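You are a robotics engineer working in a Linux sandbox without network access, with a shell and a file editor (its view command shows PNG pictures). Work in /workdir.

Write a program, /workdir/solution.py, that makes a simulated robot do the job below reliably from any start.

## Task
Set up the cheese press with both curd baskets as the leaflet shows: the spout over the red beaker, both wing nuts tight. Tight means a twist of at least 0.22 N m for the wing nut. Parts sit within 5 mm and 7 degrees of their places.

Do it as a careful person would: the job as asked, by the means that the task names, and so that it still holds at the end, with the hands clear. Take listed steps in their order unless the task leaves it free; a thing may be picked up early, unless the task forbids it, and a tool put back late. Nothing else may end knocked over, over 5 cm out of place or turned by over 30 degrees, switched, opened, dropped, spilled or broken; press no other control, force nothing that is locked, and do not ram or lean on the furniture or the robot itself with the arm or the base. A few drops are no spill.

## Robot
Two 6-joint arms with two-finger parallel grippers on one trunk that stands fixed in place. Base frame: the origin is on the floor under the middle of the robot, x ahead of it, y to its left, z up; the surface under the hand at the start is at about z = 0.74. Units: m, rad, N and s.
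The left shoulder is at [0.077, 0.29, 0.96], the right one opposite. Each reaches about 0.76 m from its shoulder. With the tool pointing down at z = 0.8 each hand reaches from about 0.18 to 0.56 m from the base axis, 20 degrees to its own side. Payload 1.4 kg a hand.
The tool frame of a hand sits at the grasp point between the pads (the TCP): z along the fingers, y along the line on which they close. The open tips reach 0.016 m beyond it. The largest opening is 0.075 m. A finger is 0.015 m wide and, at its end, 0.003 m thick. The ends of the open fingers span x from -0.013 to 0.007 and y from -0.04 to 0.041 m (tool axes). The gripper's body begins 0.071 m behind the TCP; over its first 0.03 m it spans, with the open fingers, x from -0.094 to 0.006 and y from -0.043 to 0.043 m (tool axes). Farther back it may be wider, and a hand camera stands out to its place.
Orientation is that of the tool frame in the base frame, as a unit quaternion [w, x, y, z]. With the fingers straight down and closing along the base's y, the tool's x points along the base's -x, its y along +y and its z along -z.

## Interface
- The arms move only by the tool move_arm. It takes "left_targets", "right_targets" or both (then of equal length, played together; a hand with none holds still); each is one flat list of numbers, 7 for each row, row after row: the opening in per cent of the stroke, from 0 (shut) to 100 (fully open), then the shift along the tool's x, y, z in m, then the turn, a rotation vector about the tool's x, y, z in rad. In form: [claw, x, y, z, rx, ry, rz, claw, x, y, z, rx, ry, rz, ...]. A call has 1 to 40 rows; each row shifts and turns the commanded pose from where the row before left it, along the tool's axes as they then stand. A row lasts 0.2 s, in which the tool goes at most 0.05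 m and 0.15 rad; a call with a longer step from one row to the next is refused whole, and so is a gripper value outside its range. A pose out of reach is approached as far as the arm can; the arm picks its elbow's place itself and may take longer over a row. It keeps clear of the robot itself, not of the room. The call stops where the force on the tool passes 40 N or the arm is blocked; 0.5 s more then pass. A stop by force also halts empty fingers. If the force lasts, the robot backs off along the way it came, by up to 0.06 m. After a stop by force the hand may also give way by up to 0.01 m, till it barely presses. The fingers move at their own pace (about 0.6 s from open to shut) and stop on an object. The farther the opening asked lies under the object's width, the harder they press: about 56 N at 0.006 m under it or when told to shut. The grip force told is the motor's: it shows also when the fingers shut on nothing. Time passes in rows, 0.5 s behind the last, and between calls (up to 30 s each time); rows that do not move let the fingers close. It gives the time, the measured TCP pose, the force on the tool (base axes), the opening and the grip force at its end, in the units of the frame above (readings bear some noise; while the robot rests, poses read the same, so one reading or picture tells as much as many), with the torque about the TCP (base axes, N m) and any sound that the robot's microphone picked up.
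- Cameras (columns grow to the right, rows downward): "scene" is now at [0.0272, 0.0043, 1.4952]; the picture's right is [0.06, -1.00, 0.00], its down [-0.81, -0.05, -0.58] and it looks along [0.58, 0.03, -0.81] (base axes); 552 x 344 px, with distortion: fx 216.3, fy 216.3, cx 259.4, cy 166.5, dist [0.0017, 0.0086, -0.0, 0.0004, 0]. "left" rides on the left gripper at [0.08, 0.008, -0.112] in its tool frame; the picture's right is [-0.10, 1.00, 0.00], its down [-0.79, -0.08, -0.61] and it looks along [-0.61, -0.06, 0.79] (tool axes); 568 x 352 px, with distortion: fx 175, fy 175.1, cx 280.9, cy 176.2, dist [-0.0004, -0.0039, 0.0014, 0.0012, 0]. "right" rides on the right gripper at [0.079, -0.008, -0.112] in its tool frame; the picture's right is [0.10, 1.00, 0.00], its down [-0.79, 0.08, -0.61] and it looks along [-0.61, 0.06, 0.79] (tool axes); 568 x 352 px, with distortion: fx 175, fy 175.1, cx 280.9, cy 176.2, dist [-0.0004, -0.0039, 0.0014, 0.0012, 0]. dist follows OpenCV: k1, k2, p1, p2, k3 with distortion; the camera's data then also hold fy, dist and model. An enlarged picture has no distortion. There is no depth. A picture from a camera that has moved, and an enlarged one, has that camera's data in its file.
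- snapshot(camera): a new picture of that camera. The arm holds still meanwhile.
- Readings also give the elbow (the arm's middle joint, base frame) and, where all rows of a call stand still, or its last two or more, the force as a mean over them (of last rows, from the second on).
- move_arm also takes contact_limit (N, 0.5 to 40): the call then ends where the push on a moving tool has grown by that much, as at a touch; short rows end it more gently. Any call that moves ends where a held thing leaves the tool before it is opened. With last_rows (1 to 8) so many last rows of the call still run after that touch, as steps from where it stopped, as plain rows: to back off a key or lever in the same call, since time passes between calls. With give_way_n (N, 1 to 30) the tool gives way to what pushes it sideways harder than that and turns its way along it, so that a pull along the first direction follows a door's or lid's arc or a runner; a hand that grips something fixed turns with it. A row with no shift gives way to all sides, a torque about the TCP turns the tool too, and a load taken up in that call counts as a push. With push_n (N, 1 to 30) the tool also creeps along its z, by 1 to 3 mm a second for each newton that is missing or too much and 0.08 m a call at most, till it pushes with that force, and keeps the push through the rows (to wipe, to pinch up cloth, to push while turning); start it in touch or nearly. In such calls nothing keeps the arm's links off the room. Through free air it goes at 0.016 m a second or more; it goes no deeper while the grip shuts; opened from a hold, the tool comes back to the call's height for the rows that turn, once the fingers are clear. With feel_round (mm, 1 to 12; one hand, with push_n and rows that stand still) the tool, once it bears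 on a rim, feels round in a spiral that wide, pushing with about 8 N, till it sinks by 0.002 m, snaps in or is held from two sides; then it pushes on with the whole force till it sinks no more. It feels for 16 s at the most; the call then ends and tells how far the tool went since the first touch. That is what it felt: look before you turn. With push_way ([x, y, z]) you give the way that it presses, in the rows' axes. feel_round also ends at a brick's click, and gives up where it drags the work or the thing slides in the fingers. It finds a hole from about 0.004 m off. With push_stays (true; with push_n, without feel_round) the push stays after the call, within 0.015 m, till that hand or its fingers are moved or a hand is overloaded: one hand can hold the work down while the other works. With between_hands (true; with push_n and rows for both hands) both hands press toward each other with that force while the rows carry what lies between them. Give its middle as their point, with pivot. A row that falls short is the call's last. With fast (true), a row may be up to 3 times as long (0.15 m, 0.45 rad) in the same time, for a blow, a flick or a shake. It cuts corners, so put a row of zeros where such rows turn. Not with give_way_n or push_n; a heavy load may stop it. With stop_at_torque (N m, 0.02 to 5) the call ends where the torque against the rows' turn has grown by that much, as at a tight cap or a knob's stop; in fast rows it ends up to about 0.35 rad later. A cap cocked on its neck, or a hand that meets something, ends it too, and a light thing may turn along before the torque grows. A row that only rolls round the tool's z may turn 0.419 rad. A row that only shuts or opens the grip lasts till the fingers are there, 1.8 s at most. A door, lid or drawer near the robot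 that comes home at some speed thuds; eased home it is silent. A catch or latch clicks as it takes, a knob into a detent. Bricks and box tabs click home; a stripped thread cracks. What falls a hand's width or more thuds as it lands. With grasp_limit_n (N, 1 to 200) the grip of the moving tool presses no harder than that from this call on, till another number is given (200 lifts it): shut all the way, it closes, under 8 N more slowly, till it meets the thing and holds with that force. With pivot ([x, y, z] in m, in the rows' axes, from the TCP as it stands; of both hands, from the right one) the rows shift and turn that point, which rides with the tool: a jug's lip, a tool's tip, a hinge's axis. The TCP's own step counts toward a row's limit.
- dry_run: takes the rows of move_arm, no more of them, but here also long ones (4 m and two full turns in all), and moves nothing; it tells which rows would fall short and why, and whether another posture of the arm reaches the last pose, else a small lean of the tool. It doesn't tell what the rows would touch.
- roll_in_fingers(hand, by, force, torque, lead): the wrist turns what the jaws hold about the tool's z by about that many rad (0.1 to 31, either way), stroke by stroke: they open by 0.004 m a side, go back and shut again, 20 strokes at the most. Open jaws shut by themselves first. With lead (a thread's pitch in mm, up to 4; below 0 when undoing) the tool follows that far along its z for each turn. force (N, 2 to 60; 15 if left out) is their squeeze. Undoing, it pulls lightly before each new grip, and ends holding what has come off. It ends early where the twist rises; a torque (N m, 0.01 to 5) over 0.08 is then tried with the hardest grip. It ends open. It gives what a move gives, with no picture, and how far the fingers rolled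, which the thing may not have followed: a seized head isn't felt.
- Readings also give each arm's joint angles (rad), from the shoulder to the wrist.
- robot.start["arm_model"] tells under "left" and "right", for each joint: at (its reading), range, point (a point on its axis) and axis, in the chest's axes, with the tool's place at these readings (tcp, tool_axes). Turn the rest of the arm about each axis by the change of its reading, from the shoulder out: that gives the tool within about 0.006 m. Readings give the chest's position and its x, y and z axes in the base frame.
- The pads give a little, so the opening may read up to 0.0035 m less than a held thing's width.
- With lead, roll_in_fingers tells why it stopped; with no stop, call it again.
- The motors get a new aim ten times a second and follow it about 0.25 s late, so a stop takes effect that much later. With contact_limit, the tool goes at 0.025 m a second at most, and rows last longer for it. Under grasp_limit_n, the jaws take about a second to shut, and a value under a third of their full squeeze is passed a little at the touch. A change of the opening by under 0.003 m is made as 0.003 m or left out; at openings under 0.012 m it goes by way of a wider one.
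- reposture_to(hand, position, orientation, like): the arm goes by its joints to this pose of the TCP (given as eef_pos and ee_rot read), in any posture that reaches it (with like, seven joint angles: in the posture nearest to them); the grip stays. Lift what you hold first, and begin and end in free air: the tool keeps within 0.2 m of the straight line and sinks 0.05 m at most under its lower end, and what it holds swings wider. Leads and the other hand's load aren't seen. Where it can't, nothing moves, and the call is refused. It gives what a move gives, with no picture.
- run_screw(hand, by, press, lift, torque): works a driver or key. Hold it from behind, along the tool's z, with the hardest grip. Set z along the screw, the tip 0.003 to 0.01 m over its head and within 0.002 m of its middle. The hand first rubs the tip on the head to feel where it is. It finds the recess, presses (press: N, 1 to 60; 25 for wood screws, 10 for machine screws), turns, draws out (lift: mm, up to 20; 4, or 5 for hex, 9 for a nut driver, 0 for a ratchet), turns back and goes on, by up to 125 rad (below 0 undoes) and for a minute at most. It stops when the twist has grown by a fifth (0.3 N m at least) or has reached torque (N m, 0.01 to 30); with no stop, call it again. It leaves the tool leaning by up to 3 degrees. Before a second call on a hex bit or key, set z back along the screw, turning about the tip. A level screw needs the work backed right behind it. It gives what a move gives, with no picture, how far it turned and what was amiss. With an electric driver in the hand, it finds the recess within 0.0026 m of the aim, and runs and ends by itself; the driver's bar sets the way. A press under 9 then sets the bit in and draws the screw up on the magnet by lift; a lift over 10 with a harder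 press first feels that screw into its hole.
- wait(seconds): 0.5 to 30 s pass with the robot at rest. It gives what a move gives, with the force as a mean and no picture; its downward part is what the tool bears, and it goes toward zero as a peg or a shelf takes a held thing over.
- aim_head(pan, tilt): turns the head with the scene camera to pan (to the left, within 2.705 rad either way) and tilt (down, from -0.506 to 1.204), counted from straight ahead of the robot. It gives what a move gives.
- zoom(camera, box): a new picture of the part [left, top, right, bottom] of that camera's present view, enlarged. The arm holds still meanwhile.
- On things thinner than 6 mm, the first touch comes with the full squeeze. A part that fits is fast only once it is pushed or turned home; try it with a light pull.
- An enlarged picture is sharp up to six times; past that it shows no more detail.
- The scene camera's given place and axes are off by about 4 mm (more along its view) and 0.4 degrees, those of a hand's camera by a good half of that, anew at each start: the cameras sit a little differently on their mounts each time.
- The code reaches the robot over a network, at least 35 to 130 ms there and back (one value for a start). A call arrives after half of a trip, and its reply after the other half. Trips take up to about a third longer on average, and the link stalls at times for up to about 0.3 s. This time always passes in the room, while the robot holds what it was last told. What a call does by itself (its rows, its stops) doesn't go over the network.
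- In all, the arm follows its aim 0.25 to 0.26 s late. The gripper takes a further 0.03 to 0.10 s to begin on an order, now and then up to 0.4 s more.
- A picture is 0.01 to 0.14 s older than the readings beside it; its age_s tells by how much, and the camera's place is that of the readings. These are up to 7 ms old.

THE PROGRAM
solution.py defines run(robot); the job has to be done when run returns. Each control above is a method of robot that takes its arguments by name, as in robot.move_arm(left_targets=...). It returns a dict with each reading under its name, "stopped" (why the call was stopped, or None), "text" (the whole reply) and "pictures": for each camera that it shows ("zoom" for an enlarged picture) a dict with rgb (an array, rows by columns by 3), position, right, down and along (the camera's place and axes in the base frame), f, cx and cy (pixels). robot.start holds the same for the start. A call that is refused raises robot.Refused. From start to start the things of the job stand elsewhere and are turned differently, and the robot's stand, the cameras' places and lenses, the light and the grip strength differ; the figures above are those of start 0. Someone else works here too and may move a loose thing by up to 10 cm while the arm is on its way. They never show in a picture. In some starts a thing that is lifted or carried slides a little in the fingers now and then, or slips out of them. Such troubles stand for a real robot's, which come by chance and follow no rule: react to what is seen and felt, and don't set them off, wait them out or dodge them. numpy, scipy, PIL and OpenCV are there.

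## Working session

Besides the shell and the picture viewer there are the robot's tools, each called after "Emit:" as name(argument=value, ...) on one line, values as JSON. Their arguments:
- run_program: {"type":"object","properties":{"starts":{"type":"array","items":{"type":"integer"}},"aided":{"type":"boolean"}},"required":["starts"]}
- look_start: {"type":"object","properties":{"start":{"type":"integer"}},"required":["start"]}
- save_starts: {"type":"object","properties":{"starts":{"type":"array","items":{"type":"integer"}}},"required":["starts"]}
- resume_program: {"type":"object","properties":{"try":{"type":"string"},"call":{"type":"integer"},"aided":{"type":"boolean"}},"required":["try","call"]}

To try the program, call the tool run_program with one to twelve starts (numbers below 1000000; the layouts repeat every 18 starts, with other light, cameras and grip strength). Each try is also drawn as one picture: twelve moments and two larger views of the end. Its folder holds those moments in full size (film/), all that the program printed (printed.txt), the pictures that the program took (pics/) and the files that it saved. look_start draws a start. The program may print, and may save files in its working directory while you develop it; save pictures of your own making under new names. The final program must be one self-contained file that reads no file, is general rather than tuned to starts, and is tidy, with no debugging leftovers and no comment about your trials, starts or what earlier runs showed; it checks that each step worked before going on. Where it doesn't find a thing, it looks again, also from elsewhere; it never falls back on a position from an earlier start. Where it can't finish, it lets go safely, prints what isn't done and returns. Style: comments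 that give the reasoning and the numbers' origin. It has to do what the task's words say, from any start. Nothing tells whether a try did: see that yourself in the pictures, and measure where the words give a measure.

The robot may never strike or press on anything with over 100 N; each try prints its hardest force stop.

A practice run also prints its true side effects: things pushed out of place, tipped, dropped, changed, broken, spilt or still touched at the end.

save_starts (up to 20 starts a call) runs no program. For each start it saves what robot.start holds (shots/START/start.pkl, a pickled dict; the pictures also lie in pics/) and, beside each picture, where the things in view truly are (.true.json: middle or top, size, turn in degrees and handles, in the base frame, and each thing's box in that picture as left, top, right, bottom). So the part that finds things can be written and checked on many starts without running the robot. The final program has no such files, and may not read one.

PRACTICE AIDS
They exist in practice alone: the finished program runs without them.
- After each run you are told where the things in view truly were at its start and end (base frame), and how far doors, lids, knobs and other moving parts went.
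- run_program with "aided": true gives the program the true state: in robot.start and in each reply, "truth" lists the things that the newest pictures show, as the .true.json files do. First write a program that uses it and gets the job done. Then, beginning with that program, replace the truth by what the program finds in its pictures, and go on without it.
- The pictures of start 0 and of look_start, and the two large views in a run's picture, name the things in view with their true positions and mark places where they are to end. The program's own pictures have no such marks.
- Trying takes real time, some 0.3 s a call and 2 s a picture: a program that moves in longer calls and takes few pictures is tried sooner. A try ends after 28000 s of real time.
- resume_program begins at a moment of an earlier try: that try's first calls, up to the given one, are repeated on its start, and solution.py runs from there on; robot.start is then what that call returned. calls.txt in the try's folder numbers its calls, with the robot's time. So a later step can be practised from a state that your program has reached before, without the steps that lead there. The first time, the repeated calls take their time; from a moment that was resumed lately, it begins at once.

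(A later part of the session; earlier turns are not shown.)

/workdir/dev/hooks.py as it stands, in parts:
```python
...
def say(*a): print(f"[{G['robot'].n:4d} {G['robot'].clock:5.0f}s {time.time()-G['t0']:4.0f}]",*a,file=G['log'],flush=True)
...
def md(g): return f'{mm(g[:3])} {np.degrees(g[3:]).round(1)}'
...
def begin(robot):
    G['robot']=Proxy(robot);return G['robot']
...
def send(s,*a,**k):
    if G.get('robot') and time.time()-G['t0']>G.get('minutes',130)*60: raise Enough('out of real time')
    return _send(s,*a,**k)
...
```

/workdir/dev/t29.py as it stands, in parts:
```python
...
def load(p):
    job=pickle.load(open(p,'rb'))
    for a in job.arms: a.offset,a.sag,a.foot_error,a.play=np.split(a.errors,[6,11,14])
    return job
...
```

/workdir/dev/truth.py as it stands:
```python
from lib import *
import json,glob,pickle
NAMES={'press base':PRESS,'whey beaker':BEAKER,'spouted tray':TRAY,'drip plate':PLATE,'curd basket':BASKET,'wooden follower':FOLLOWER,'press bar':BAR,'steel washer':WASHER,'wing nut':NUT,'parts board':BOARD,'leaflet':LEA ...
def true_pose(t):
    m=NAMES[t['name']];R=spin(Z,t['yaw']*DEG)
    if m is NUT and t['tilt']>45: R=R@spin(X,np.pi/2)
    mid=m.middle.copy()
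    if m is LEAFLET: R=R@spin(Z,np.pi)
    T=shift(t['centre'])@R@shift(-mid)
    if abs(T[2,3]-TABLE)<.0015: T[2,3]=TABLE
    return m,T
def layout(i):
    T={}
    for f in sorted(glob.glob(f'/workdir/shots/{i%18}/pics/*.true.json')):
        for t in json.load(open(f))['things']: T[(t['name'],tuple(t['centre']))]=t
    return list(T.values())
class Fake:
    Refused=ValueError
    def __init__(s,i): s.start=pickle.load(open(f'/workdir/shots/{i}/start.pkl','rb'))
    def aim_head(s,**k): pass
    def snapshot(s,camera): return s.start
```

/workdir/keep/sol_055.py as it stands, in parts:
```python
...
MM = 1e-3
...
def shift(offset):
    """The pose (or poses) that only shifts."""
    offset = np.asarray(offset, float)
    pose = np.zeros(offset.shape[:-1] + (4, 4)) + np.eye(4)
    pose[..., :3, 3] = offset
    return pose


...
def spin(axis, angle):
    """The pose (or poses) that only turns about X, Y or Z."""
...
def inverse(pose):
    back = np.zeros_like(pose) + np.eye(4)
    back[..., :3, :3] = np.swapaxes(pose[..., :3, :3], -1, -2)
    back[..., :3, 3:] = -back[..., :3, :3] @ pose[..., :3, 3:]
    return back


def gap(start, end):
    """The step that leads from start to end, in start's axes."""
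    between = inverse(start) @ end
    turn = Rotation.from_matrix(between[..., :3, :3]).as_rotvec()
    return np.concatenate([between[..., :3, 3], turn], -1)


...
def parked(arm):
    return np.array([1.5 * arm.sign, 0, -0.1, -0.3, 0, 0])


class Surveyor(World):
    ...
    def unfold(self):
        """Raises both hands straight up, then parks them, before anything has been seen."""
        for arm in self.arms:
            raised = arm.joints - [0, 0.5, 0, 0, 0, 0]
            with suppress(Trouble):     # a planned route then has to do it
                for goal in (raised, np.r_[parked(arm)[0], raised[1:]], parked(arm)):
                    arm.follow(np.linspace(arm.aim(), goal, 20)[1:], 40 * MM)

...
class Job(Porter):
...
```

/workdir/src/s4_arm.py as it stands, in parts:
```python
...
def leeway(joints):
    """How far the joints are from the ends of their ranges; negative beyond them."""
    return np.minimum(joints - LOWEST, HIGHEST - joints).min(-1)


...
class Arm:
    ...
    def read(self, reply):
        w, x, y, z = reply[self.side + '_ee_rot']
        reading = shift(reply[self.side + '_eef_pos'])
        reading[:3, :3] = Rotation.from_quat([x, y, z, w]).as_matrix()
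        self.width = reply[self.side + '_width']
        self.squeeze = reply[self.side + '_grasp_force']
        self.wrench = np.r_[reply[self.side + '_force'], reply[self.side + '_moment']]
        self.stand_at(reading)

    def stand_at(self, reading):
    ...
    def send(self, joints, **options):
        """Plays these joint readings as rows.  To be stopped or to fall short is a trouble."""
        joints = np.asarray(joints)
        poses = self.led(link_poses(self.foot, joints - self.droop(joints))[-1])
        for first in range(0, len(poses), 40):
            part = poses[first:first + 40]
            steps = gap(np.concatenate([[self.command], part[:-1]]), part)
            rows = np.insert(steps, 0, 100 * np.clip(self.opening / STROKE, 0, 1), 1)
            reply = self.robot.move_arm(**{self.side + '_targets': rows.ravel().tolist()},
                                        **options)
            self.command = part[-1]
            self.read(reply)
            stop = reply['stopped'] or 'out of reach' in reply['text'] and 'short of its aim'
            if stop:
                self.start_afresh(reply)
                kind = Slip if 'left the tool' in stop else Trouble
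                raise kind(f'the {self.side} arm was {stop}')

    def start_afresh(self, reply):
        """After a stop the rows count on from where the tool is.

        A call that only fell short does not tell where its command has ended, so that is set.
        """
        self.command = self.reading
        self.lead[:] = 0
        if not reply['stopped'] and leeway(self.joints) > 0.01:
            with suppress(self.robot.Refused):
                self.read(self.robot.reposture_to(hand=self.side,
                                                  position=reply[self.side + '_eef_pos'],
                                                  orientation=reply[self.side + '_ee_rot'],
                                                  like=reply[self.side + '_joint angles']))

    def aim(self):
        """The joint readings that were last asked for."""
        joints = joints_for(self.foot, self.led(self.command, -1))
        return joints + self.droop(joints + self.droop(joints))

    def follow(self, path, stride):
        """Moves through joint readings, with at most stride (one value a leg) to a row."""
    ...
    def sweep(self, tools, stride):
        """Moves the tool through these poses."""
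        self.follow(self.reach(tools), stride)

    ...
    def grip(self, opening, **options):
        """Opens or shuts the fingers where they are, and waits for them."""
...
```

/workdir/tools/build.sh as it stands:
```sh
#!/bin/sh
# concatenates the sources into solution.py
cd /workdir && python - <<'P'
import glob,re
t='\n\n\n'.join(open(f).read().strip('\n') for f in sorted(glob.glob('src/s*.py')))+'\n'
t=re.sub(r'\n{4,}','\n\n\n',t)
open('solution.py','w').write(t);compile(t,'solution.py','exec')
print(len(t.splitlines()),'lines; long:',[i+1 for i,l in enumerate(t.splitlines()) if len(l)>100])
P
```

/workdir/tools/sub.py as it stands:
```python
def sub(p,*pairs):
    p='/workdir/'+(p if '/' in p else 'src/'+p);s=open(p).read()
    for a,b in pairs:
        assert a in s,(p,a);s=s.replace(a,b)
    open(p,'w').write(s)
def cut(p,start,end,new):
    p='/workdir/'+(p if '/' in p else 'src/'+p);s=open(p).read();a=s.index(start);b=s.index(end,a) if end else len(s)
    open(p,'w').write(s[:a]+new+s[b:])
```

```bash
cd /workdir; for r in runs/054_start*; do echo $r; grep -n "STOPPED\|>> screw\|travel .* q \[ *-\?1\.[45]" $r/log.txt | tail -12 | cut -c1-170; done | head -120
```

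```text
runs/054_start100
372:[ 535   579s  852] travel left to [0.1   0.591 1.065] q [ 1.49  0.01 -0.12 -0.29  0.02  0.01]
432:[ 607   636s  921] travel left to [0.101 0.59  1.063] q [ 1.49  0.01 -0.11 -0.29  0.02  0.01]
561:[ 788   791s 1137] >> screw wing nut False
565:[ 789   808s 1162] travel right to [ 0.098 -0.601  1.06 ] q [-1.5   0.01 -0.09 -0.32 -0.    0.  ]
624:[ 880   895s 1272] travel left to [0.1   0.588 1.061] q [ 1.49  0.   -0.1  -0.29  0.01  0.  ]
869:[1128  1226s 1916] >> screw wing nut True
942:[1239  1337s 2070] travel right to [ 0.102 -0.609  1.06 ] q [-1.5   0.04 -0.13 -0.31  0.01 -0.  ]
1207:[1563  1738s 3088] >> screw wing nut True
1210:[1564  1744s 3093] travel left to [0.104 0.589 1.061] q [ 1.48  0.01 -0.1  -0.3   0.02  0.01]
1243:[1655  1826s 3348] >> screw wing nut True
1246:[1656  1833s 3353] travel right to [ 0.102 -0.61   1.059] q [-1.49  0.05 -0.13 -0.31  0.   -0.  ]
1270:[1686  1870s 3417] travel left to [0.104 0.59  1.061] q [ 1.48  0.01 -0.1  -0.3   0.02  0.01]
runs/054_start108
315:[ 419   472s  747] travel left to [0.09  0.588 1.064] q [ 1.49  0.   -0.1  -0.3   0.01  0.01]
416:[ 535   574s  869] travel left to [0.089 0.586 1.065] q [ 1.49  0.   -0.1  -0.3   0.01  0.  ]
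520:[ 672   694s 1024] travel right to [ 0.082 -0.617  1.067] q [-1.5   0.   -0.1  -0.31  0.   -0.  ]
560:[ 725   744s 1099] >> screw wing nut False
564:[ 726   764s 1124] travel left to [0.09  0.585 1.067] q [ 1.49 -0.01 -0.1  -0.29  0.   -0.  ]
584:[ 767   815s 1170] travel right to [ 0.083 -0.617  1.065] q [-1.49  0.01 -0.09 -0.31 -0.   -0.  ]
849:[1040  1157s 1755] >> screw wing nut True
853:[1041  1169s 1767] travel left to [0.088 0.583 1.067] q [ 1.49 -0.01 -0.09 -0.29  0.   -0.  ]
893:[1099  1231s 1853] travel right to [ 0.082 -0.616  1.068] q [-1.49  0.   -0.09 -0.31 -0.01 -0.01]
1158:[1408  1614s 2777] >> screw wing nut True
1204:[1535  1730s 3167] >> screw wing nut True
1234:[1557  1756s 3202] travel left to [0.092 0.587 1.069] q [ 1.48  0.01 -0.13 -0.28  0.01  0.01]
runs/054_start110
435:[ 641   646s  981] travel right to [ 0.08  -0.615  1.066] q [-1.5   0.01 -0.1  -0.31 -0.01  0.  ]
478:[ 691   696s 1048] travel left to [0.064 0.617 1.076] q [ 1.5  -0.   -0.11 -0.29 -0.   -0.  ]
518:[ 737   736s 1108] >> screw wing nut False
522:[ 738   754s 1130] travel right to [ 0.083 -0.614  1.066] q [-1.5   0.   -0.09 -0.31  0.   -0.  ]
824:[1066  1124s 1776] >> screw wing nut True
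828:[1067  1136s 1790] travel left to [0.065 0.621 1.077] q [ 1.5   0.   -0.11 -0.3   0.   -0.  ]
859:[1126  1202s 1849] travel right to [ 0.087 -0.613  1.068] q [-1.5   0.01 -0.11 -0.3   0.    0.01]
865:[1138  1202s 1859] >> screw wing nut True
908:[1196  1263s 1937] travel right to [ 0.083 -0.612  1.068] q [-1.51 -0.   -0.1  -0.3   0.    0.01]
1192:[1554  1678s 3031] >> screw wing nut True
1254:[1648  1764s 3295] >> screw wing nut True
1280:[1678  1795s 3358] travel left to [0.062 0.621 1.079] q [ 1.5   0.01 -0.12 -0.29 -0.    0.  ]
runs/054_start118
1008:[1481  1833s 2962] >> screw wing nut True
1014:[1483  1874s 3042] travel right to [ 0.106 -0.602  1.063] q [-1.47  0.03 -0.12 -0.3  -0.01 -0.02]
1025:[1509  1900s 3081] travel left to [0.102 0.591 1.062] q [ 1.49  0.01 -0.11 -0.29 -0.   -0.01]
1028:[1518  1920s 3099] travel right to [ 0.106 -0.602  1.063] q [-1.47  0.02 -0.12 -0.3  -0.01 -0.02]
1032:[1526  1930s 3111] travel left to [0.101 0.591 1.062] q [ 1.5   0.01 -0.11 -0.29 -0.   -0.01]
1039:[1539  1939s 3127] >> screw wing nut True
1045:[1540  1976s 3210] travel right to [ 0.106 -0.601  1.064] q [-1.47  0.02 -0.12 -0.3  -0.   -0.02]
1065:[1601  2024s 3289] >> screw wing nut True
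1071:[1602  2062s 3370] travel left to [0.102 0.591 1.063] q [ 1.5   0.   -0.11 -0.3  -0.   -0.01]
1084:[1635  2102s 3429] travel left to [0.101 0.591 1.063] q [ 1.5   0.01 -0.11 -0.29 -0.   -0.01]
1088:[1641  2108s 3439] >> screw wing nut True
1093:[1642  2146s 3521] travel right to [ 0.107 -0.601  1.064] q [-1.47  0.01 -0.11 -0.31 -0.   -0.02]
runs/054_start124
230:[ 305   314s  585] travel left to [0.089 0.602 1.062] q [ 1.5  -0.   -0.08 -0.32  0.    0.  ]
281:[ 372   371s  657] travel right to [ 0.083 -0.614  1.068] q [-1.49  0.   -0.1  -0.31 -0.01 -0.01]
373:[ 486   480s  802] travel left to [0.088 0.601 1.063] q [ 1.5  -0.   -0.09 -0.31  0.   -0.  ]
502:[ 677   634s 1015] >> screw wing nut False
545:[ 730   699s 1107] travel right to [ 0.083 -0.61   1.067] q [-1.5  -0.   -0.09 -0.31 -0.   -0.01]
776:[ 961  1003s 1676] >> screw wing nut True
780:[ 962  1016s 1690] travel left to [0.091 0.603 1.063] q [ 1.49  0.   -0.09 -0.32  0.01  0.  ]
795:[1000  1058s 1730] travel right to [ 0.085 -0.612  1.069] q [-1.49  0.01 -0.11 -0.3  -0.01 -0.01]
859:[1116  1171s 1877] travel right to [ 0.083 -0.608  1.064] q [-1.5  -0.01 -0.08 -0.31 -0.   -0.  ]
1145:[1446  1564s 2904] >> screw wing nut True
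1206:[1577  1683s 3321] >> screw wing nut True
1235:[1597  1706s 3351] travel left to [0.088 0.601 1.06 ] q [ 1.51 -0.   -0.07 -0.32 -0.01 -0.01]
runs/054_start126
351:[ 575   766s 1178] travel left to [0.089 0.6   1.063] q [ 1.5  0.  -0.1 -0.3 -0.   0. ]
452:[ 680   861s 1303] travel left to [0.089 0.602 1.065] q [ 1.5   0.01 -0.11 -0.3   0.    0.  ]
542:[ 796   972s 1466] travel right to [ 0.083 -0.605  1.068] q [-1.49  0.01 -0.11 -0.3  -0.   -0.01]
582:[ 840  1016s 1544] >> screw wing nut False
586:[ 841  1034s 1569] travel left to [0.089 0.601 1.065] q [ 1.49  0.   -0.1  -0.3   0.01  0.01]
608:[ 876  1083s 1618] travel right to [ 0.081 -0.602  1.064] q [-1.5   0.   -0.09 -0.3  -0.    0.  ]
884:[1151  1446s 2325] >> screw wing nut True
888:[1152  1458s 2340] travel left to [0.083 0.593 1.065] q [ 1.51 -0.02 -0.08 -0.3   0.   -0.01]
958:[1275  1572s 2553] travel right to [ 0.082 -0.603  1.067] q [-1.49 -0.   -0.09 -0.31 -0.01 -0.01]
1225:[1578  1958s 3567] >> screw wing nut True
1270:[1672  2049s 3823] >> screw wing nut True
1297:[1701  2082s 3880] travel left to [0.091 0.601 1.065] q [ 1.49  0.01 -0.11 -0.29  0.    0.  ]
runs/054_start128
258:[ 372   406s  626] travel right to [ 0.082 -0.596  1.068] q [-1.5   0.01 -0.11 -0.3   0.   -0.  ]
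340:[ 466   494s  736] travel left to [0.061 0.635 1.075] q [ 1.51  0.   -0.09 -0.3   0.   -0.01]
388:[ 531   554s  819] travel right to [ 0.081 -0.599  1.067] q [-1.5   0.01 -0.1  -0.31 -0.    0.  ]
431:[ 589   611s  909] travel left to [0.064 0.634 1.074] q [ 1.5  -0.01 -0.08 -0.31 -0.01 -0.  ]
472:[ 640   654s  972] >> screw wing nut False
533:[ 735   763s 1100] travel right to [ 0.084 -0.6    1.067] q [-1.5   0.01 -0.1  -0.31 -0.   -0.  ]
784:[ 959  1059s 1645] >> screw wing nut True
803:[ 993  1118s 1717] travel left to [0.063 0.636 1.075] q [ 1.51  0.   -0.09 -0.3  -0.01 -0.  ]
824:[1037  1170s 1790] travel left to [0.063 0.635 1.076] q [ 1.5  -0.   -0.09 -0.3   0.    0.01]
1175:[1470  1669s 3021] >> screw wing nut True
1237:[1582  1770s 3348] >> screw wing nut True
1266:[1600  1792s 3378] travel left to [0.065 0.634 1.078] q [ 1.5 -0.  -0.1 -0.3  0.   0. ]
runs/054_start129
350:[ 519   568s  802] STOPPED stopped in row 6 (left hand): the held thing left the tool; the commanded pose is now the measured one
356:[ 522   579s  808] travel left to [0.072 0.616 1.072] q [ 1.5   0.01 -0.11 -0.3   0.    0.  ]
373:[ 546   599s  835] travel right to [ 0.095 -0.594  1.061] q [-1.51  0.   -0.1  -0.3   0.    0.01]
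439:[ 650   697s  962] travel left to [0.076 0.614 1.07 ] q [ 1.49  0.   -0.09 -0.3  -0.    0.  ]
493:[ 726   769s 1058] travel right to [ 0.096 -0.596  1.062] q [-1.51  0.   -0.1  -0.3   0.01  0.01]
533:[ 776   821s 1133] >> screw wing nut False
537:[ 777   837s 1153] travel left to [0.075 0.614 1.074] q [ 1.49  0.01 -0.12 -0.29  0.01  0.01]
556:[ 819   891s 1198] travel right to [ 0.091 -0.594  1.062] q [-1.51  0.01 -0.11 -0.29 -0.    0.01]
846:[1116  1272s 1944] >> screw wing nut True
1156:[1507  1749s 3139] >> screw wing nut True
1203:[1602  1842s 3427] >> screw wing nut True
1234:[1622  1868s 3460] travel left to [0.08  0.618 1.077] q [ 1.48  0.03 -0.15 -0.28  0.    0.01]
runs/054_start72
410:[ 707   720s  978] travel right to [ 0.084 -0.602  1.065] q [-1.5   0.   -0.09 -0.31  0.01  0.  ]
492:[ 859   849s 1151] >> screw wing nut False
496:[ 860   866s 1175] travel left to [0.088 0.605 1.063] q [ 1.5  0.  -0.1 -0.3 -0.  -0. ]
507:[ 877   886s 1190] STOPPED stopped in row 4 (right hand): the held thing left the tool; the commanded pose is now the measured one
513:[ 880   893s 1193] travel right to [ 0.083 -0.602  1.064] q [-1.5   0.01 -0.09 -0.31 -0.   -0.01]
519:[ 893   893s 1206] >> screw wing nut False
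803:[1259  1312s 1959] >> screw wing nut True
807:[1260  1324s 1972] travel left to [0.083 0.603 1.064] q [ 1.51  0.   -0.1  -0.29 -0.   -0.01]
867:[1370  1427s 2153] travel right to [ 0.082 -0.6    1.067] q [-1.49  0.01 -0.1  -0.3  -0.02 -0.01]
1133:[1721  1842s 3114] >> screw wing nut True
1206:[1900  2006s 3543] >> screw wing nut True
1233:[1936  2042s 3596] travel left to [0.09  0.609 1.062] q [ 1.49  0.02 -0.11 -0.3  -0.   -0.01]
runs/054_start82
278:[ 396   427s  695] travel right to [ 0.094 -0.585  1.062] q [-1.5   0.01 -0.1  -0.31 -0.    0.01]
360:[ 491   518s  809] travel left to [0.1   0.608 1.058] q [ 1.51 -0.   -0.08 -0.33 -0.01 -0.01]
```

```bash
cd /workdir; cat tools/stub_full.py; cat dev/lib.py; cat tools/sub.py; sed -n 1,40p src/s0_head.py; cat src/s7_grasps.py | sed -n 1,110p
```

```text
import sys;sys.path.insert(0,'/workdir/dev')
from hooks import full
def run(robot):
    full(robot)
"""The sources as one module, with true line numbers."""
import glob as _glob
for _f in sorted(_glob.glob('/workdir/src/s*.py')): exec(compile(open(_f).read(),_f,'exec'))
np.set_printoptions(suppress=True,linewidth=200,precision=4)
def sub(p,*pairs):
    p='/workdir/'+(p if '/' in p else 'src/'+p);s=open(p).read()
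    for a,b in pairs:
        assert a in s,(p,a);s=s.replace(a,b)
    open(p,'w').write(s)
def cut(p,start,end,new):
    p='/workdir/'+(p if '/' in p else 'src/'+p);s=open(p).read();a=s.index(start);b=s.index(end,a) if end else len(s)
    open(p,'w').write(s[:a]+new+s[b:])
"""Sets up the cheese press in the leaflet's order.

The arms' readings are degrees off, while the parts fit within a millimetre.  So the program
keeps one Kalman filter over the arms' errors, the cameras' mounts and every part's pose, and
feeds it with edge-model fits from enlarged pictures.  Contact is sensed as lag: the soft arm
falls behind its command when something bears it.

Poses are 4x4 matrices, in metres and radians.  The parts' sizes are written in millimetres;
they were measured in enlarged pictures of the parts.
"""
from contextlib import contextmanager, suppress
from functools import cached_property
from itertools import product

import cv2
import numpy as np
from scipy.linalg import block_diag
from scipy.sparse.csgraph import dijkstra
from scipy.spatial import ConvexHull
from scipy.spatial.transform import Rotation

MM = 1e-3
DEG = np.pi / 180
X, Y, Z = range(3)
TABLE = 0.74    # height of the table top, from the task
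RANDOM = np.random.default_rng(0)   # all searches draw from this, so a run can be repeated


class Trouble(Exception):
    """A step did not work out."""


class Slip(Trouble):
    """What the fingers held has left them."""


# ---------------------------------------------------------------------------- grasps
# A tool that points straight down reaches only 0.37 m at the rods' height, so every pinch comes
# in many leans about its closing line, which stays level.

LEANS = np.r_[-50:30:10, 30:61:5] * DEG
HOVER = 0.04    # the hand comes and goes by this much straight up


def aloft(tool, height):
    """The tool raised; right at the shoulder plate it also comes forward, clear of its edge."""
    forward = max(height - 0.02, 0) / 2 * (tool[..., 0, 3] < 0.195)
    return rise(height) @ shift(np.multiply.outer(forward, [1, 0, 0])) @ tool


def toppled(thing, pose):
    """Whether its wall would curve over the fingers' way down, so that they come along its axis."""
    return thing.model in TOPPLED and tilt(pose) > 30 * DEG


class Pinch:
    """A family of grasps on one kind of part, as tool poses in the part's axes.

    tools has one row for each turn that leaves the part looking the same, so a part taken by
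    one entry of a column may be set down by any other.  widths (mm) bound the opening that
    tells of a good hold.  A scraping pinch first sets the fingertips on the table.  A rough one
    leaves it to chance how the part comes to lie in the fingers.
    """

    def __init__(self, model, tools, symmetry, widths, opening, force=200, burden=0, scrapes=False,
                 rough=False):
        self.widths, self.opening = np.multiply(widths, MM), opening * MM
        self.force, self.burden, self.scrapes, self.rough = force, burden, scrapes or rough, rough
        balls = hand_balls(self.opening)
        tools = tools.reshape(-1, 4, 4)
        free = [(model.distance(carry(tool, balls[:, :3])) - balls[:, 3]).min() > 1 * MM
                for tool in tools]
        self.turns = spin(Z, np.arange(symmetry) * 2 * np.pi / symmetry)[:, None]
        self.tools = self.turns @ tools[free]

    def fits(self, width):
        return self.widths[0] < width < self.widths[1]


def pinches_at(places, floor, headings=(0,)):
    """Tool poses over the places (mm), with the fingers' lowest corner at the floor's height."""
    leaning = spin(Y, -LEANS) @ DOWN @ shift(-PAD)
    leaning = rise(floor * MM - carry(leaning, TIP_CORNERS)[..., 2].min(1)) @ leaning
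    places = shift([(x * MM, y * MM, 0) for x, y in places])
    return places[:, None, None] @ spin(Z, np.multiply(headings, DEG))[:, None] @ leaning


def rim_pinch(model, radius, floor, symmetry=36, **options):
    tools = pinches_at([(0, radius)], floor, (0, 180))
    if symmetry == 1:
        tools = spin(Z, np.arange(0, 360, 10) * DEG)[:, None, None, None] @ tools
    return Pinch(model, tools, symmetry, (0.3, 8), 18, **options)


def all_round(height, line, overlap):
    """Tool poses all round a closing line at this height (mm) on the nut's axis.

    The fingertips reach by overlap (mm) beyond that line.  A nut that lies is pinched near
    whichever corner of the fingertips is then the lower one.
    """
    tools = rise(height * MM) @ line @ spin(Y, np.arange(0, 360, 5) * DEG)[:, None]
    lower = tools[..., 1, 0] * np.sign(tools[..., 1, 2])    # the sine of the lean
    return tools @ shift(np.multiply.outer(np.interp(lower, [-0.3, 0, 0.3], [2, 0, -4]),
                                           [MM, 0, 0]) - [0, 0, (16 - overlap) * MM])


ACROSS_WINGS, ALONG_THREAD = spin(Z, np.pi / 2), spin(X, np.array([[[90]], [[-90]]]) * DEG)
PINCHES = {
    BEAKER: [Pinch(BEAKER, pinches_at([(0, 0)], 16), 36, (39, 47), 60, force=15),
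             rim_pinch(BEAKER, 21, 22, force=15, burden=0.5),
             Pinch(BEAKER, rise(17 * MM) @ spin(Y, np.r_[40:120:15, -40:-120:-15] * DEG)
                   @ shift(-PAD), 36, (39, 47), 60, force=15, burden=2)],    # for when it lies
    TRAY: [rim_pinch(TRAY, 53.7, 7, symmetry=1)],
    PLATE: [rim_pinch(PLATE, 53.7, 14)],
    BASKET: [rim_pinch(BASKET, 46, 36)],
    FOLLOWER: [Pinch(FOLLOWER, pinches_at([(0, 0)], 15), 36, (37, 46), 58)],
    BAR: [Pinch(BAR, pinches_at([(-x, 0), (x, 0)], 4), 2, (30, 37), 52, burden=(x / 45) ** 2)
          for x in (5, 20, 40, 60)],
    WASHER: [Pinch(WASHER, pinches_at([(0, 0)], -4), 36, (18, 26), 36, force=25),
             Pinch(WASHER, pinches_at([(0, 0)], 1.5), 36, (18, 26), 36, force=25, burden=3,
                   scrapes=True)],
    NUT: [Pinch(NUT, all_round(15.5, ACROSS_WINGS, 10), 2, (38, 47), 58, force=35),
          Pinch(NUT, all_round(15.5, ACROSS_WINGS, 5.5), 2, (38, 47), 58, force=35, burden=1),
          Pinch(NUT, all_round(14, ACROSS_WINGS, 3), 2, (38, 47), 58, force=35, burden=4),
          Pinch(NUT, all_round(10, ALONG_THREAD, 5.5), 2, (8, 24), 42, force=35, burden=2)]}
# For a small part that none of these reaches: from any side, and if need be with less overlap.
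ROUGH = {model: [Pinch(model, pinches_at({(-aside, 0), (aside, 0)}, model.core[2] / MM - depth), 24,
                       (2, 47), opening, force=35, burden=aside / 2 + 7 - depth, rough=True)
                 for aside, depth in product((0, 6), (7, 4, 1.5))]
         for model, opening in ((NUT, 58), (WASHER, 38))}


def hand_room(world, arm, joints, opening, ignore, caution):
    """The hand's clearance from all but one thing; negative where it would touch the table."""
    centres, radii = arm.balls(joints, opening)
    # The fingertips are placed to a millimetre; parts farther from them need more room.
    radii = radii + caution * np.r_[(0.016 - hand_balls(0)[:, 2]) / 20, [0.01] * 10].clip(0, 0.01)
    room = np.full(len(joints), -1.0)
    above = (centres[..., 2] - radii).min(1) > TABLE
    room[above] = world.clearance(centres[above], radii,
                                  [thing for thing in world.things if thing is not ignore])
    # The robot checks the commanded pose, which leads the tool by some millimetres.
    own = arm.own_room(joints[room > 0], opening) - (3 + 6 * caution) * MM
    room[room > 0] = np.minimum(room[room > 0], own)
    return room
```

```bash
cd /workdir; grep -n reposture runs/0[45]*/calls.txt | head; grep -B2 -A2 reposture runs/054_start118/calls.txt | head -20; sed -n 1,88p src/s1_geometry.py
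```

```text
runs/041_start54/calls.txt:238:238 272.1 s reposture_to
runs/041_start54/calls.txt:284:284 319.1 s reposture_to
runs/041_start54/calls.txt:343:343 373.9 s reposture_to
runs/041_start54/calls.txt:388:388 420.2 s reposture_to
runs/041_start54/calls.txt:448:448 478.8 s reposture_to
runs/041_start54/calls.txt:1769:1769 1937.2 s reposture_to
runs/041_start56/calls.txt:975:975 1083.0 s reposture_to
runs/041_start56/calls.txt:1005:1005 1125.3 s reposture_to
runs/041_start56/calls.txt:1055:1055 1182.5 s reposture_to
runs/041_start56/calls.txt:1087:1087 1225.3 s reposture_to
# ---------------------------------------------------------------------------- poses

def shift(offset):
    """The pose (or poses) that only shifts."""
    offset = np.asarray(offset, float)
    pose = np.zeros(offset.shape[:-1] + (4, 4)) + np.eye(4)
    pose[..., :3, 3] = offset
    return pose


def rise(height):
    """The pose (or poses) that only shifts along z."""
    return shift(np.multiply.outer(height, [0, 0, 1]))


def spin(axis, angle):
    """The pose (or poses) that only turns about X, Y or Z."""
    angle = np.asarray(angle, float)
    i, j = (axis + 1) % 3, (axis + 2) % 3
    pose = np.zeros(angle.shape + (4, 4)) + np.eye(4)
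    pose[..., i, i] = pose[..., j, j] = np.cos(angle)
    pose[..., j, i] = np.sin(angle)
    pose[..., i, j] = -np.sin(angle)
    return pose


def nudge(step):
    """The pose (or poses) of a step: three numbers of shift, then a rotation vector."""
    step = np.asarray(step, float)
    pose = shift(step[..., :3])
    turns = Rotation.from_rotvec(step[..., 3:].reshape(-1, 3))
    pose[..., :3, :3] = turns.as_matrix().reshape(step.shape[:-1] + (3, 3))
    return pose


def inverse(pose):
    back = np.zeros_like(pose) + np.eye(4)
    back[..., :3, :3] = np.swapaxes(pose[..., :3, :3], -1, -2)
    back[..., :3, 3:] = -back[..., :3, :3] @ pose[..., :3, 3:]
    return back


def gap(start, end):
    """The step that leads from start to end, in start's axes."""
    between = inverse(start) @ end
    turn = Rotation.from_matrix(between[..., :3, :3]).as_rotvec()
    return np.concatenate([between[..., :3, 3], turn], -1)


def carry(pose, points):
    """Points given in the pose's axes, in the axes that the pose is given in."""
    points = np.asarray(points, float)
    if points.ndim == 1:
        return pose[..., :3, :3] @ points + pose[..., :3, 3]
    return points @ np.swapaxes(pose[..., :3, :3], -1, -2) + pose[..., None, :3, 3]


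def adjoint(pose):
    """Takes a small step in the pose's axes to the same step in the outer axes."""
    turn = pose[:3, :3]
    matrix = block_diag(turn, turn)
    matrix[:3, 3:] = np.cross(pose[:3, 3], turn.T).T
    return matrix


def length(vector):
    return np.sqrt(np.einsum('...i,...i->...', vector, vector))


def heading(pose):
    """Angle of the pose's x axis, seen from above."""
    return np.arctan2(pose[..., 1, 0], pose[..., 0, 0])


def tilt(pose):
    """Angle between the pose's z axis and the vertical."""
    return np.arccos(np.clip(pose[..., 2, 2], -1, 1))


def upright(pose, height):
    """The pose with its tilt taken out, set at the given height."""
    return shift([pose[0, 3], pose[1, 3], height]) @ spin(Z, heading(pose))


def wrapped(angle, period=2 * np.pi):
    return (angle + period / 2) % period - period / 2
```

```bash
cd /workdir; python - <<'E'
import sys;sys.path.insert(0,'tools')
from sub import *
sub('s4_arm.py',
("""        self.wrench = np.r_[reply[self.side + '_force'], reply[self.side + '_moment']]
""","""        self.wrench = np.r_[reply[self.side + '_force'], reply[self.side + '_moment']]
        self.posture = reply[self.side + '_joint angles']
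"""),
("""                self.start_afresh(reply)
                kind""","""                # After a stop the rows count on from where the tool is.  A call that only fell
                # short does not tell where its command has ended, so that is set.
                self.command, self.lead[:] = self.reading, 0
                if not reply['stopped'] and leeway(self.joints) > 0.01:
                    self.restate()
                kind"""))
cut('s4_arm.py','    def start_afresh','    def aim(self)','''    def restate(self):
        """Gives the command outright; rows only add to it, so its errors would stay for good."""
        x, y, z, w = Rotation.from_matrix(self.command[:3, :3]).as_quat().tolist()
        with suppress(self.robot.Refused):
            self.read(self.robot.reposture_to(hand=self.side, position=self.command[:3, 3].tolist(),
                                              orientation=[w, x, y, z], like=self.posture))

''')
E
cat > dev/x_drift.py <<'E'
from hooks import *
def go(robot):
    r=begin(robot);job=Job(r);job.unfold();arm=job.arms[0];P=parked(arm)
    def show(tag):
        g=gap(arm.command,arm.reading);R=arm.command[:3,:3];say(tag,'read-cmd',md(np.r_[R@g[:3],R@g[3:]]))
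    def to(q,st=30*MM): arm.follow(np.linspace(arm.aim(),q,20)[1:],st)
    def trip(tag,n=2):
        for k in range(n):
            to(P+[-.3,-.2,.1,0,0,.3]);to(P);show(tag)
    show('parked');trip('trip',3)
    for k in range(3):
        arm.restate();show('restated');say(r.last['text'].replace('\n',' | ')[:400]);trip('trip')
    # swings about a point, with grips
    to(P+[-.3,.2,-.2,-.4,0,0]);T=arm.pose();c=shift(T[:3,3])
    def pose(a): return c@spin(Z,a)@inverse(c)@T
    for k in range(20):
        arm.sweep(pose(np.linspace(0,.8,10)[1:]),12*MM);arm.grip(0,grasp_limit_n=200)
        arm.sweep(pose(np.linspace(.8,-.8,20)[1:]),12*MM);arm.grip(.058)
        arm.sweep(pose(np.linspace(-.8,0,10)[1:]),12*MM)
        if k%4==0: show('swing')
    to(P);trip('after swings',3)
    arm.restate();trip('restated',2)
    # tiny steps
    for k in range(25):
        arm.send([arm.aim()+[.0004,0,0,0,0,0]])
    to(P);trip('after tiny',2)
    # near the limits
    for j,v in((3,-.02),(4,1.55),(5,2.07)):
        q=P.copy();q[j]=v
        for k in range(4):
            try: to(q)
            except Trouble as t: say('T',t)
            show(f'limit {j}');to(P)
        trip(f'after limit {j}',2);arm.restate()
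E
cat > solution.py <<'E'
import sys;sys.path.insert(0,'/workdir/dev')
from x_drift import go
def run(robot):
    go(robot)
E
```

```text
(no output)
```

Emit:
run_program(starts=[140], aided=true)

```text
start 140: the program ran to its end; ended at 390 s after 211 calls; force stops 0; side effects: none; picture: runs/056_start140/film.png
truly, at the start (base frame, m): press base middle [0.379, 0.195, 0.851], turned -90.0 degrees; whey beaker middle [0.233, 0.275, 0.756], turned -50.0 degrees; spouted tray middle [0.263, -0.004, 0.749], turned -92.0 degrees; drip plate middle [0.502, -0.013, 0.752], turned -98.0 degrees; curd basket middle [0.251, 0.436, 0.766], turned 164.0 degrees; wooden follower middle [0.257, 0.568, 0.756], turned -156.0 degrees; curd basket middle [0.482, 0.416, 0.766], turned 30.0 degrees; wooden follower middle [0.391, 0.59, 0.756], turned 10.0 degrees; press bar middle [0.477, -0.271, 0.749], turned 121.0 degrees; steel washer middle [0.309, -0.118, 0.757], turned -94.0 degrees; steel washer middle [0.356, -0.121, 0.757], turned -94.0 degrees; wing nut middle [0.201, -0.188, 0.748], turned -79.0 degrees; wing nut middle [0.231, 0.131, 0.748], turned -7.0 degrees; parts board middle [0.284, -0.116, 0.748], turned -94.0 degrees
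truly, at the end (base frame, m): press base middle [0.379, 0.195, 0.851], turned -90.0 degrees; whey beaker middle [0.233, 0.275, 0.756], turned -50.0 degrees; spouted tray middle [0.263, -0.004, 0.749], turned -92.0 degrees; drip plate middle [0.502, -0.013, 0.752], turned -98.0 degrees; curd basket middle [0.251, 0.436, 0.766], turned 164.0 degrees; wooden follower middle [0.257, 0.568, 0.756], turned -156.0 degrees; curd basket middle [0.482, 0.416, 0.766], turned 30.0 degrees; wooden follower middle [0.391, 0.59, 0.756], turned 10.0 degrees; press bar middle [0.477, -0.271, 0.749], turned 121.0 degrees; steel washer middle [0.309, -0.118, 0.757], turned -94.0 degrees; steel washer middle [0.356, -0.121, 0.757], turned -94.0 degrees; wing nut middle [0.201, -0.188, 0.748], turned -79.0 degrees; wing nut middle [0.231, 0.131, 0.748], turned -7.0 degrees
```

```bash
cd /workdir; grep -v "grip " runs/056_start140/log.txt | cut -c1-330
```

```text
[   8    16s   10] parked read-cmd [ 0.3 -0.3 -2.3] [ 0.  -0.3  0.3]
[  10    19s   12] trip read-cmd [ 1.2 -0.9 -1.8] [-0.1 -0.2 -0. ]
[  12    22s   14] trip read-cmd [-0.6 -0.5 -1.1] [ 0.2 -0.4 -0.1]
[  14    25s   15] trip read-cmd [ 1.5 -1.6 -0.1] [ 0.2 -0.  -0.3]
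[  15    26s   16] restated read-cmd [ 0.6 -1.5  0.2] [ 0.2 -0.2 -0.1]
[  15    26s   16] clock: 25.7 | left_eef_pos: [0.0826, 0.6086, 1.0699] | left_ee_rot: [0.148, -0.667, 0.717, 0.135] | left_force: [0.4, -1.4, -1.6] | left_moment: [0.04, -0.04, 0.02] | left_width: 0.075 | left_grasp_force: 0.0 | left_joint angles: [-1.499, -0.01, 0.0, 1.482, 1.267, 1.567, 0.0] | left_elbow: [0.061, 0.317, 1.224
[  17    29s   18] trip read-cmd [ 1.8 -1.   0.9] [ 0.  -0.4 -0.1]
[  19    31s   20] trip read-cmd [ 2.4 -0.8 -0.8] [ 0.1 -0.3 -0.2]
[  20    32s   20] restated read-cmd [ 1.2 -0.8 -0.5] [ 0.1 -0.1 -0.2]
[  20    32s   20] clock: 32.2 | left_eef_pos: [0.0832, 0.6093, 1.0692] | left_ee_rot: [0.147, -0.667, 0.718, 0.135] | left_force: [0.7, -0.5, -0.4] | left_moment: [-0.02, 0.0, 0.05] | left_width: 0.075 | left_grasp_force: 0.1 | left_joint angles: [-1.497, -0.005, 0.0, 1.478, 1.267, 1.567, 0.002] | left_elbow: [0.061, 0.3192, 1.
[  22    35s   22] trip read-cmd [ 0.  -1.1  0.5] [ 0.1 -0.   0. ]
[  24    38s   24] trip read-cmd [-0.5 -1.6 -1.9] [-0.1 -0.3 -0.1]
[  25    39s   24] restated read-cmd [-0.4 -0.7  0.3] [ 0.2 -0.2 -0.1]
[  25    39s   24] clock: 38.8 | left_eef_pos: [0.0816, 0.6094, 1.07] | left_ee_rot: [0.148, -0.667, 0.717, 0.135] | left_force: [0.4, -1.9, -1.4] | left_moment: [0.03, 0.01, 0.02] | left_width: 0.075 | left_grasp_force: 0.0 | left_joint angles: [-1.503, -0.005, 0.0, 1.475, 1.269, 1.566, -0.003] | left_elbow: [0.061, 0.3191, 1.2
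[  27    42s   26] trip read-cmd [ 0.6 -1.9  0.4] [ 0.1 -0.   0. ]
[  29    44s   27] trip read-cmd [0.3 0.3 0.6] [ 0.1 -0.2  0.1]
[  35    57s   35] swing read-cmd [-0.7  0.9 -2.7] [-0.3  0.2 -0.2]
[  55    98s   60] swing read-cmd [-1.1 -0.3 -2. ] [-0.3  0.2 -0.1]
[  75   141s   86] swing read-cmd [ 0.   1.  -2.6] [-0.2  0.2 -0.3]
[  95   182s  112] swing read-cmd [-0.7  0.9 -2.7] [-0.3  0.3 -0.2]
[ 115   224s  142] swing read-cmd [-1.2  0.4 -2.4] [-0.4  0.4 -0. ]
[ 133   260s  171] after swings read-cmd [1.5 0.9 0.5] [ 0.1  0.  -0.2]
[ 135   263s  174] after swings read-cmd [ 1.6 -0.7  0.4] [ 0.1  0.2 -0.3]
[ 137   266s  176] after swings read-cmd [ 1.8 -0.2  0.1] [ 0.   0.1 -0.1]
[ 140   270s  179] restated read-cmd [ 0.4 -1.7  0.6] [ 0.2  0.1 -0.1]
[ 142   273s  181] restated read-cmd [ 1.1 -0.4 -3.1] [-0.2 -0.1 -0.1]
[ 170   297s  201] after tiny read-cmd [ 3.5 -2.7 -0.5] [ 0.2 -0.2 -0.1]
[ 172   300s  203] after tiny read-cmd [ 1.7 -0.8 -1.2] [ 0.2 -0.2 -0.4]
[ 173   301s  204] limit 3 read-cmd [ 1.   2.6 -4.3] [ 0.4 -0.1 -0.2]
[ 175   304s  206] limit 3 read-cmd [ 1.3  3.3 -4.3] [ 0.5 -0.   0.2]
[ 177   306s  208] limit 3 read-cmd [ 2.3  2.4 -4. ] [0.4 0.1 0.2]
[ 179   308s  210] limit 3 read-cmd [ 0.7  2.8 -3.9] [0.1 0.1 0.1]
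[ 182   312s  213] after limit 3 read-cmd [ 1.4 -1.3 -1.1] [ 0.2 -0.1 -0. ]
[ 184   315s  216] after limit 3 read-cmd [ 3.5 -0.6 -2.7] [-0.1 -0.  -0.2]
[ 186   320s  219] limit 4 read-cmd [ 0.3 -0.5 -2.4] [-0.1 -1.3 -0.5]
[ 188   326s  224] limit 4 read-cmd [-0.9  1.   0.3] [-0.4 -1.3 -0.4]
[ 190   332s  228] limit 4 read-cmd [-1.3  0.1 -0.8] [-0.2 -1.7 -0.3]
[ 192   339s  233] limit 4 read-cmd [-0.5  1.  -0.3] [-0.4 -1.3 -0.4]
[ 195   345s  237] after limit 4 read-cmd [ 5.3 -1.5  2.4] [-0.  -0.9 -0.7]
[ 197   348s  240] after limit 4 read-cmd [ 4.2 -2.8  3.5] [-0.  -1.3 -0.6]
[ 199   353s  244] limit 5 read-cmd [-1.5 -2.9 -1.3] [-0.2  1.3 -3.2]
[ 201   362s  250] limit 5 read-cmd [-1.2 -2.3 -1.5] [-0.1  1.3 -3.2]
[ 203   370s  256] limit 5 read-cmd [-0.9 -2.5 -1.7] [ 0.1  1.4 -3.3]
[ 205   379s  262] limit 5 read-cmd [-1.1 -1.7 -1.9] [-0.   1.2 -3.4]
[ 208   386s  267] after limit 5 read-cmd [ 0.3 -0.2 -1. ] [ 0.2 -0.2 -0.1]
[ 210   389s  269] after limit 5 read-cmd [ 1.   0.  -0.3] [ 0.  -0.4 -0.1]
```

```bash
cd /workdir; sed -n 110,191p src/s7_grasps.py; python - <<'E'
import pickle
s=pickle.load(open('shots/0/start.pkl','rb'))
for side in('left','right'):
    m=s['arm_model'][side]
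    print(side,{k:(v if k not in('joints',) else [(j['at'],j['range']) for j in v]) for k,v in m.items()} if isinstance(m,dict) else m)
E
```

```text
def hand_costs(world, arm, tools, opening, ignore, hover, caution=1):
    """How awkward each tool pose is, by reach, room, lean and view; infinite if it will not do."""
    shape, tools = tools.shape[:-2], tools.reshape(-1, 4, 4)
    costs = np.full(len(tools), np.inf)
    joints = arm.solve(np.stack([aloft(tools, height) for height in sorted({0, hover / 2, hover})]))
    slack, room = leeway(joints).min(0), np.full(len(tools), FAR)
    fit = np.flatnonzero(slack > 0.04 * caution)
    for level in joints:
        room[fit] = np.minimum(room[fit],
                               hand_room(world, arm, level[fit], opening, ignore, caution))
        fit = fit[room[fit] > 1 * MM]
    lean = np.arccos(-tools[fit, 2, 2].clip(-1, 1))
    eyes = carry(aloft(tools[fit], hover / 2), arm.camera.local[:3, 3])
    blind = CHASSIS.hides(tools[fit, :3, 3] - [0.01, 0, TABLE], eyes - [0.01, 0, TABLE])
    costs[fit] = (0.06 / slack[fit] + 3 * MM / room[fit] + lean ** 2
                  + 0.3 * (tools[fit, 2, 0] > 0.1) + 3 * blind)
    return costs.reshape(shape)


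def best_tools(world, arm, thing, pose, tools, opening, hover=HOVER, caution=1, tips=(0,),
               spins=(0,)):
    """With the part at this pose: the cost of the best entry in each column, and that entry.

    The part may also be tipped about the closing line by any of the tips, and turned about its
    own axis by any of the spins (degrees).
    """
    tips = np.multiply(tips, DEG)[:, None, None]
    tipping = nudge(tips[..., None] * tools[..., :3, 1] @ np.eye(3, 6, 3))
    tools = spin(Z, np.multiply(spins, DEG))[:, None, None, None] @ tipping @ tools
    costs = hand_costs(world, arm, pose @ tools, opening, thing, hover, caution) + 10 * tips ** 2
    if toppled(thing, pose):
        costs += hand_costs(world, arm, pose @ rise(HOVER) @ tools, opening, thing, 0, caution) / 4
    costs = costs.reshape(-1, costs.shape[-1])
    best = costs.argmin(0), np.arange(costs.shape[1])
    return costs[best], tools.reshape(*costs.shape, 4, 4)[best]


class Station:
    """A pose of a part, with the best grasp of each column there, for both arms."""

    def __init__(self, world, thing, pose, burden=0, pinches=PINCHES, **freedom):
        self.costs, self.tools = {}, {}
        for key in product(world.arms, pinches[thing.model]):
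            arm, pinch = key
            costs, self.tools[key] = best_tools(world, arm, thing, pose, pinch.tools, pinch.opening,
                                                **freedom)
            # After a trouble, chance has a say, so that the same grasp is not tried forever.
            whim = world.troubles * (RANDOM.random() + RANDOM.random(len(costs)) / 2) / 2
            self.costs[key] = costs + (pinch.burden + burden) / 2 + whim

    def least(self):
        return min(costs.min() for costs in self.costs.values())


class Carry:
    """The cheapest grasp that takes a part from one station to another."""

    def __init__(self, start, end):
        totals = {key: start.costs[key] + end.costs[key] for key in start.costs}
        key = self.arm, self.pinch = min(totals, key=lambda key: totals[key].min())
        column = totals[key].argmin()
        self.cost, self.tool = totals[key][column], start.tools[key][column]


HAND_OVER = 4   # the cost of one more grasp, on the scale of hand_costs


def next_station(start, spots, end, toll):
    """The cost of the cheapest way from start to end by any of the spots, and its next station.

    The way without any spot costs a toll.
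    """
    stations = [start, *spots, end]
    costs = np.array([np.concatenate(list(station.costs.values())) for station in stations])
    legs = np.array([(row + costs).min(1) for row in costs]) + HAND_OVER
    legs[-1, 0] += toll
    total, before = dijkstra(legs, indices=len(stations) - 1, return_predecessors=True)
    return total[0], stations[max(before[0], 0)]


left {'at': [0.50632, 0.21328, 0.0, 1.51041, 1.41459, 1.56573, 0.50475], 'range': [[-2.58309, 3.01942], [-1.53589, 2.05949], [0.0, 0.0], [0.03491, 3.05433], [-1.53589, 1.53589], [0.03491, 3.10669], [-2.05949, 2.05949]], 'point': [[0.06, 0.3, -0.0409], [0.0775, 0.2903, 0.0], [0.0775, 0.2903, 0.0], [0.1263, 0.2632, 0.258], [0.3461, 0.1413, 0.28], [0.3809, 0.1221, 0.2061], [0.3463, 0.141, 0.1707]], 'axis': [[0.0, 0.0, -1.0], [0.4849, 0.8746, 0.0], [0.0, 0.0, 0.0], [0.4849, 0.8746, 0.0], [0.4849, 0.8746, 0.0], [0.8746, -0.4849, 0.0033], [-0.0004, 0.0061, 1.0]], 'slides': [False, False, False, False, False, False, False], 'tcp': [0.3024, 0.1403, 0.0397], 'tool_axes': [[-1.0, 0.0016, -0.0004], [0.0016, 1.0, -0.0061], [0.0004, -0.0061, -1.0]]}
right {'at': [0.7114, 0.17767, 0.0, 1.52332, 1.43815, 1.56469, 0.70913], 'range': [[-2.58309, 3.01942], [-1.53589, 2.05949], [0.0, 0.0], [0.03491, 3.05433], [-1.53589, 1.53589], [0.03491, 3.10669], [-2.05949, 2.05949]], 'point': [[0.06, -0.3, -0.0409], [0.0751, -0.2869, 0.0], [0.0751, -0.2869, 0.0], [0.1105, -0.2565, 0.2598], [0.3004, -0.0928, 0.2875], [0.3305, -0.0669, 0.2136], [0.3005, -0.0925, 0.1782]], 'axis': [[0.0, 0.0, 1.0], [-0.6529, 0.7575, 0.0], [0.0, 0.0, 0.0], [-0.6529, 0.7575, 0.0], [-0.6529, 0.7575, 0.0], [-0.7575, -0.6529, -0.0026], [-0.002, 0.0063, -1.0]], 'slides': [False, False, False, False, False, False, False], 'tcp': [0.2562, -0.0917, 0.0473], 'tool_axes':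 [[-1.0, -0.0023, 0.002], [-0.0023, 1.0, 0.0063], [-0.002, 0.0063, -1.0]]}
```

```bash
cd /workdir; cat > dev/x_drift.py <<'E'
from hooks import *
def go(robot):
    r=begin(robot);job=Job(r);job.unfold()
    for arm in job.arms:
      P=parked(arm)
      def to(q,st=30*MM): arm.follow(np.linspace(arm.aim(),q,20)[1:],st)
      for j,vs in((5,(1.9,1.97,2.01,2.04,2.07)),(5,(-1.9,-1.97,-2.01,-2.04,-2.07)),(4,(1.45,1.5,1.53,1.55)),(4,(-1.45,-1.5,-1.53,-1.55)),(3,(-.12,-.07,-.04,-.02))):
        for v in vs:
            q=P.copy();q[j]=v
            try: to(q)
            except Trouble as t: say('T',t)
            g=gap(arm.command,arm.reading)
            say(arm.side,j,v,'dq',(arm.joints-q).round(3),md(g))
        to(P);g=gap(arm.command,arm.reading);say('  back',md(g));arm.restate()
E
```

```text
(no output)
```

Emit:
run_program(starts=[140], aided=true)

```text
start 140: the program ran to its end; ended at 117 s after 72 calls; force stops 0; side effects: none; picture: runs/057_start140/film.png
truly, at the start (base frame, m): press base middle [0.379, 0.195, 0.851], turned -90.0 degrees; whey beaker middle [0.233, 0.275, 0.756], turned -50.0 degrees; spouted tray middle [0.263, -0.004, 0.749], turned -92.0 degrees; drip plate middle [0.502, -0.013, 0.752], turned -98.0 degrees; curd basket middle [0.251, 0.436, 0.766], turned 164.0 degrees; wooden follower middle [0.257, 0.568, 0.756], turned -156.0 degrees; curd basket middle [0.482, 0.416, 0.766], turned 30.0 degrees; wooden follower middle [0.391, 0.59, 0.756], turned 10.0 degrees; press bar middle [0.477, -0.271, 0.749], turned 121.0 degrees; steel washer middle [0.309, -0.118, 0.757], turned -94.0 degrees; steel washer middle [0.356, -0.121, 0.757], turned -94.0 degrees; wing nut middle [0.201, -0.188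, 0.748], turned -79.0 degrees; wing nut middle [0.231, 0.131, 0.748], turned -7.0 degrees; parts board middle [0.284, -0.116, 0.748], turned -94.0 degrees
truly, at the end (base frame, m): press base middle [0.379, 0.195, 0.851], turned -90.0 degrees; whey beaker middle [0.233, 0.275, 0.756], turned -50.0 degrees; spouted tray middle [0.263, -0.004, 0.749], turned -92.0 degrees; drip plate middle [0.502, -0.013, 0.752], turned -98.0 degrees; curd basket middle [0.251, 0.436, 0.766], turned 164.0 degrees; wooden follower middle [0.257, 0.568, 0.756], turned -156.0 degrees; curd basket middle [0.482, 0.416, 0.766], turned 30.0 degrees; wooden follower middle [0.391, 0.59, 0.756], turned 10.0 degrees; press bar middle [0.477, -0.271, 0.749], turned 121.0 degrees; steel washer middle [0.309, -0.118, 0.757], turned -94.0 degrees; steel washer middle [0.356, -0.121, 0.757], turned -94.0 degrees; wing nut middle [0.201, -0.188, 0.748], turned -79.0 degrees; wing nut middle [0.231, 0.131, 0.748], turned -7.0 degrees
```

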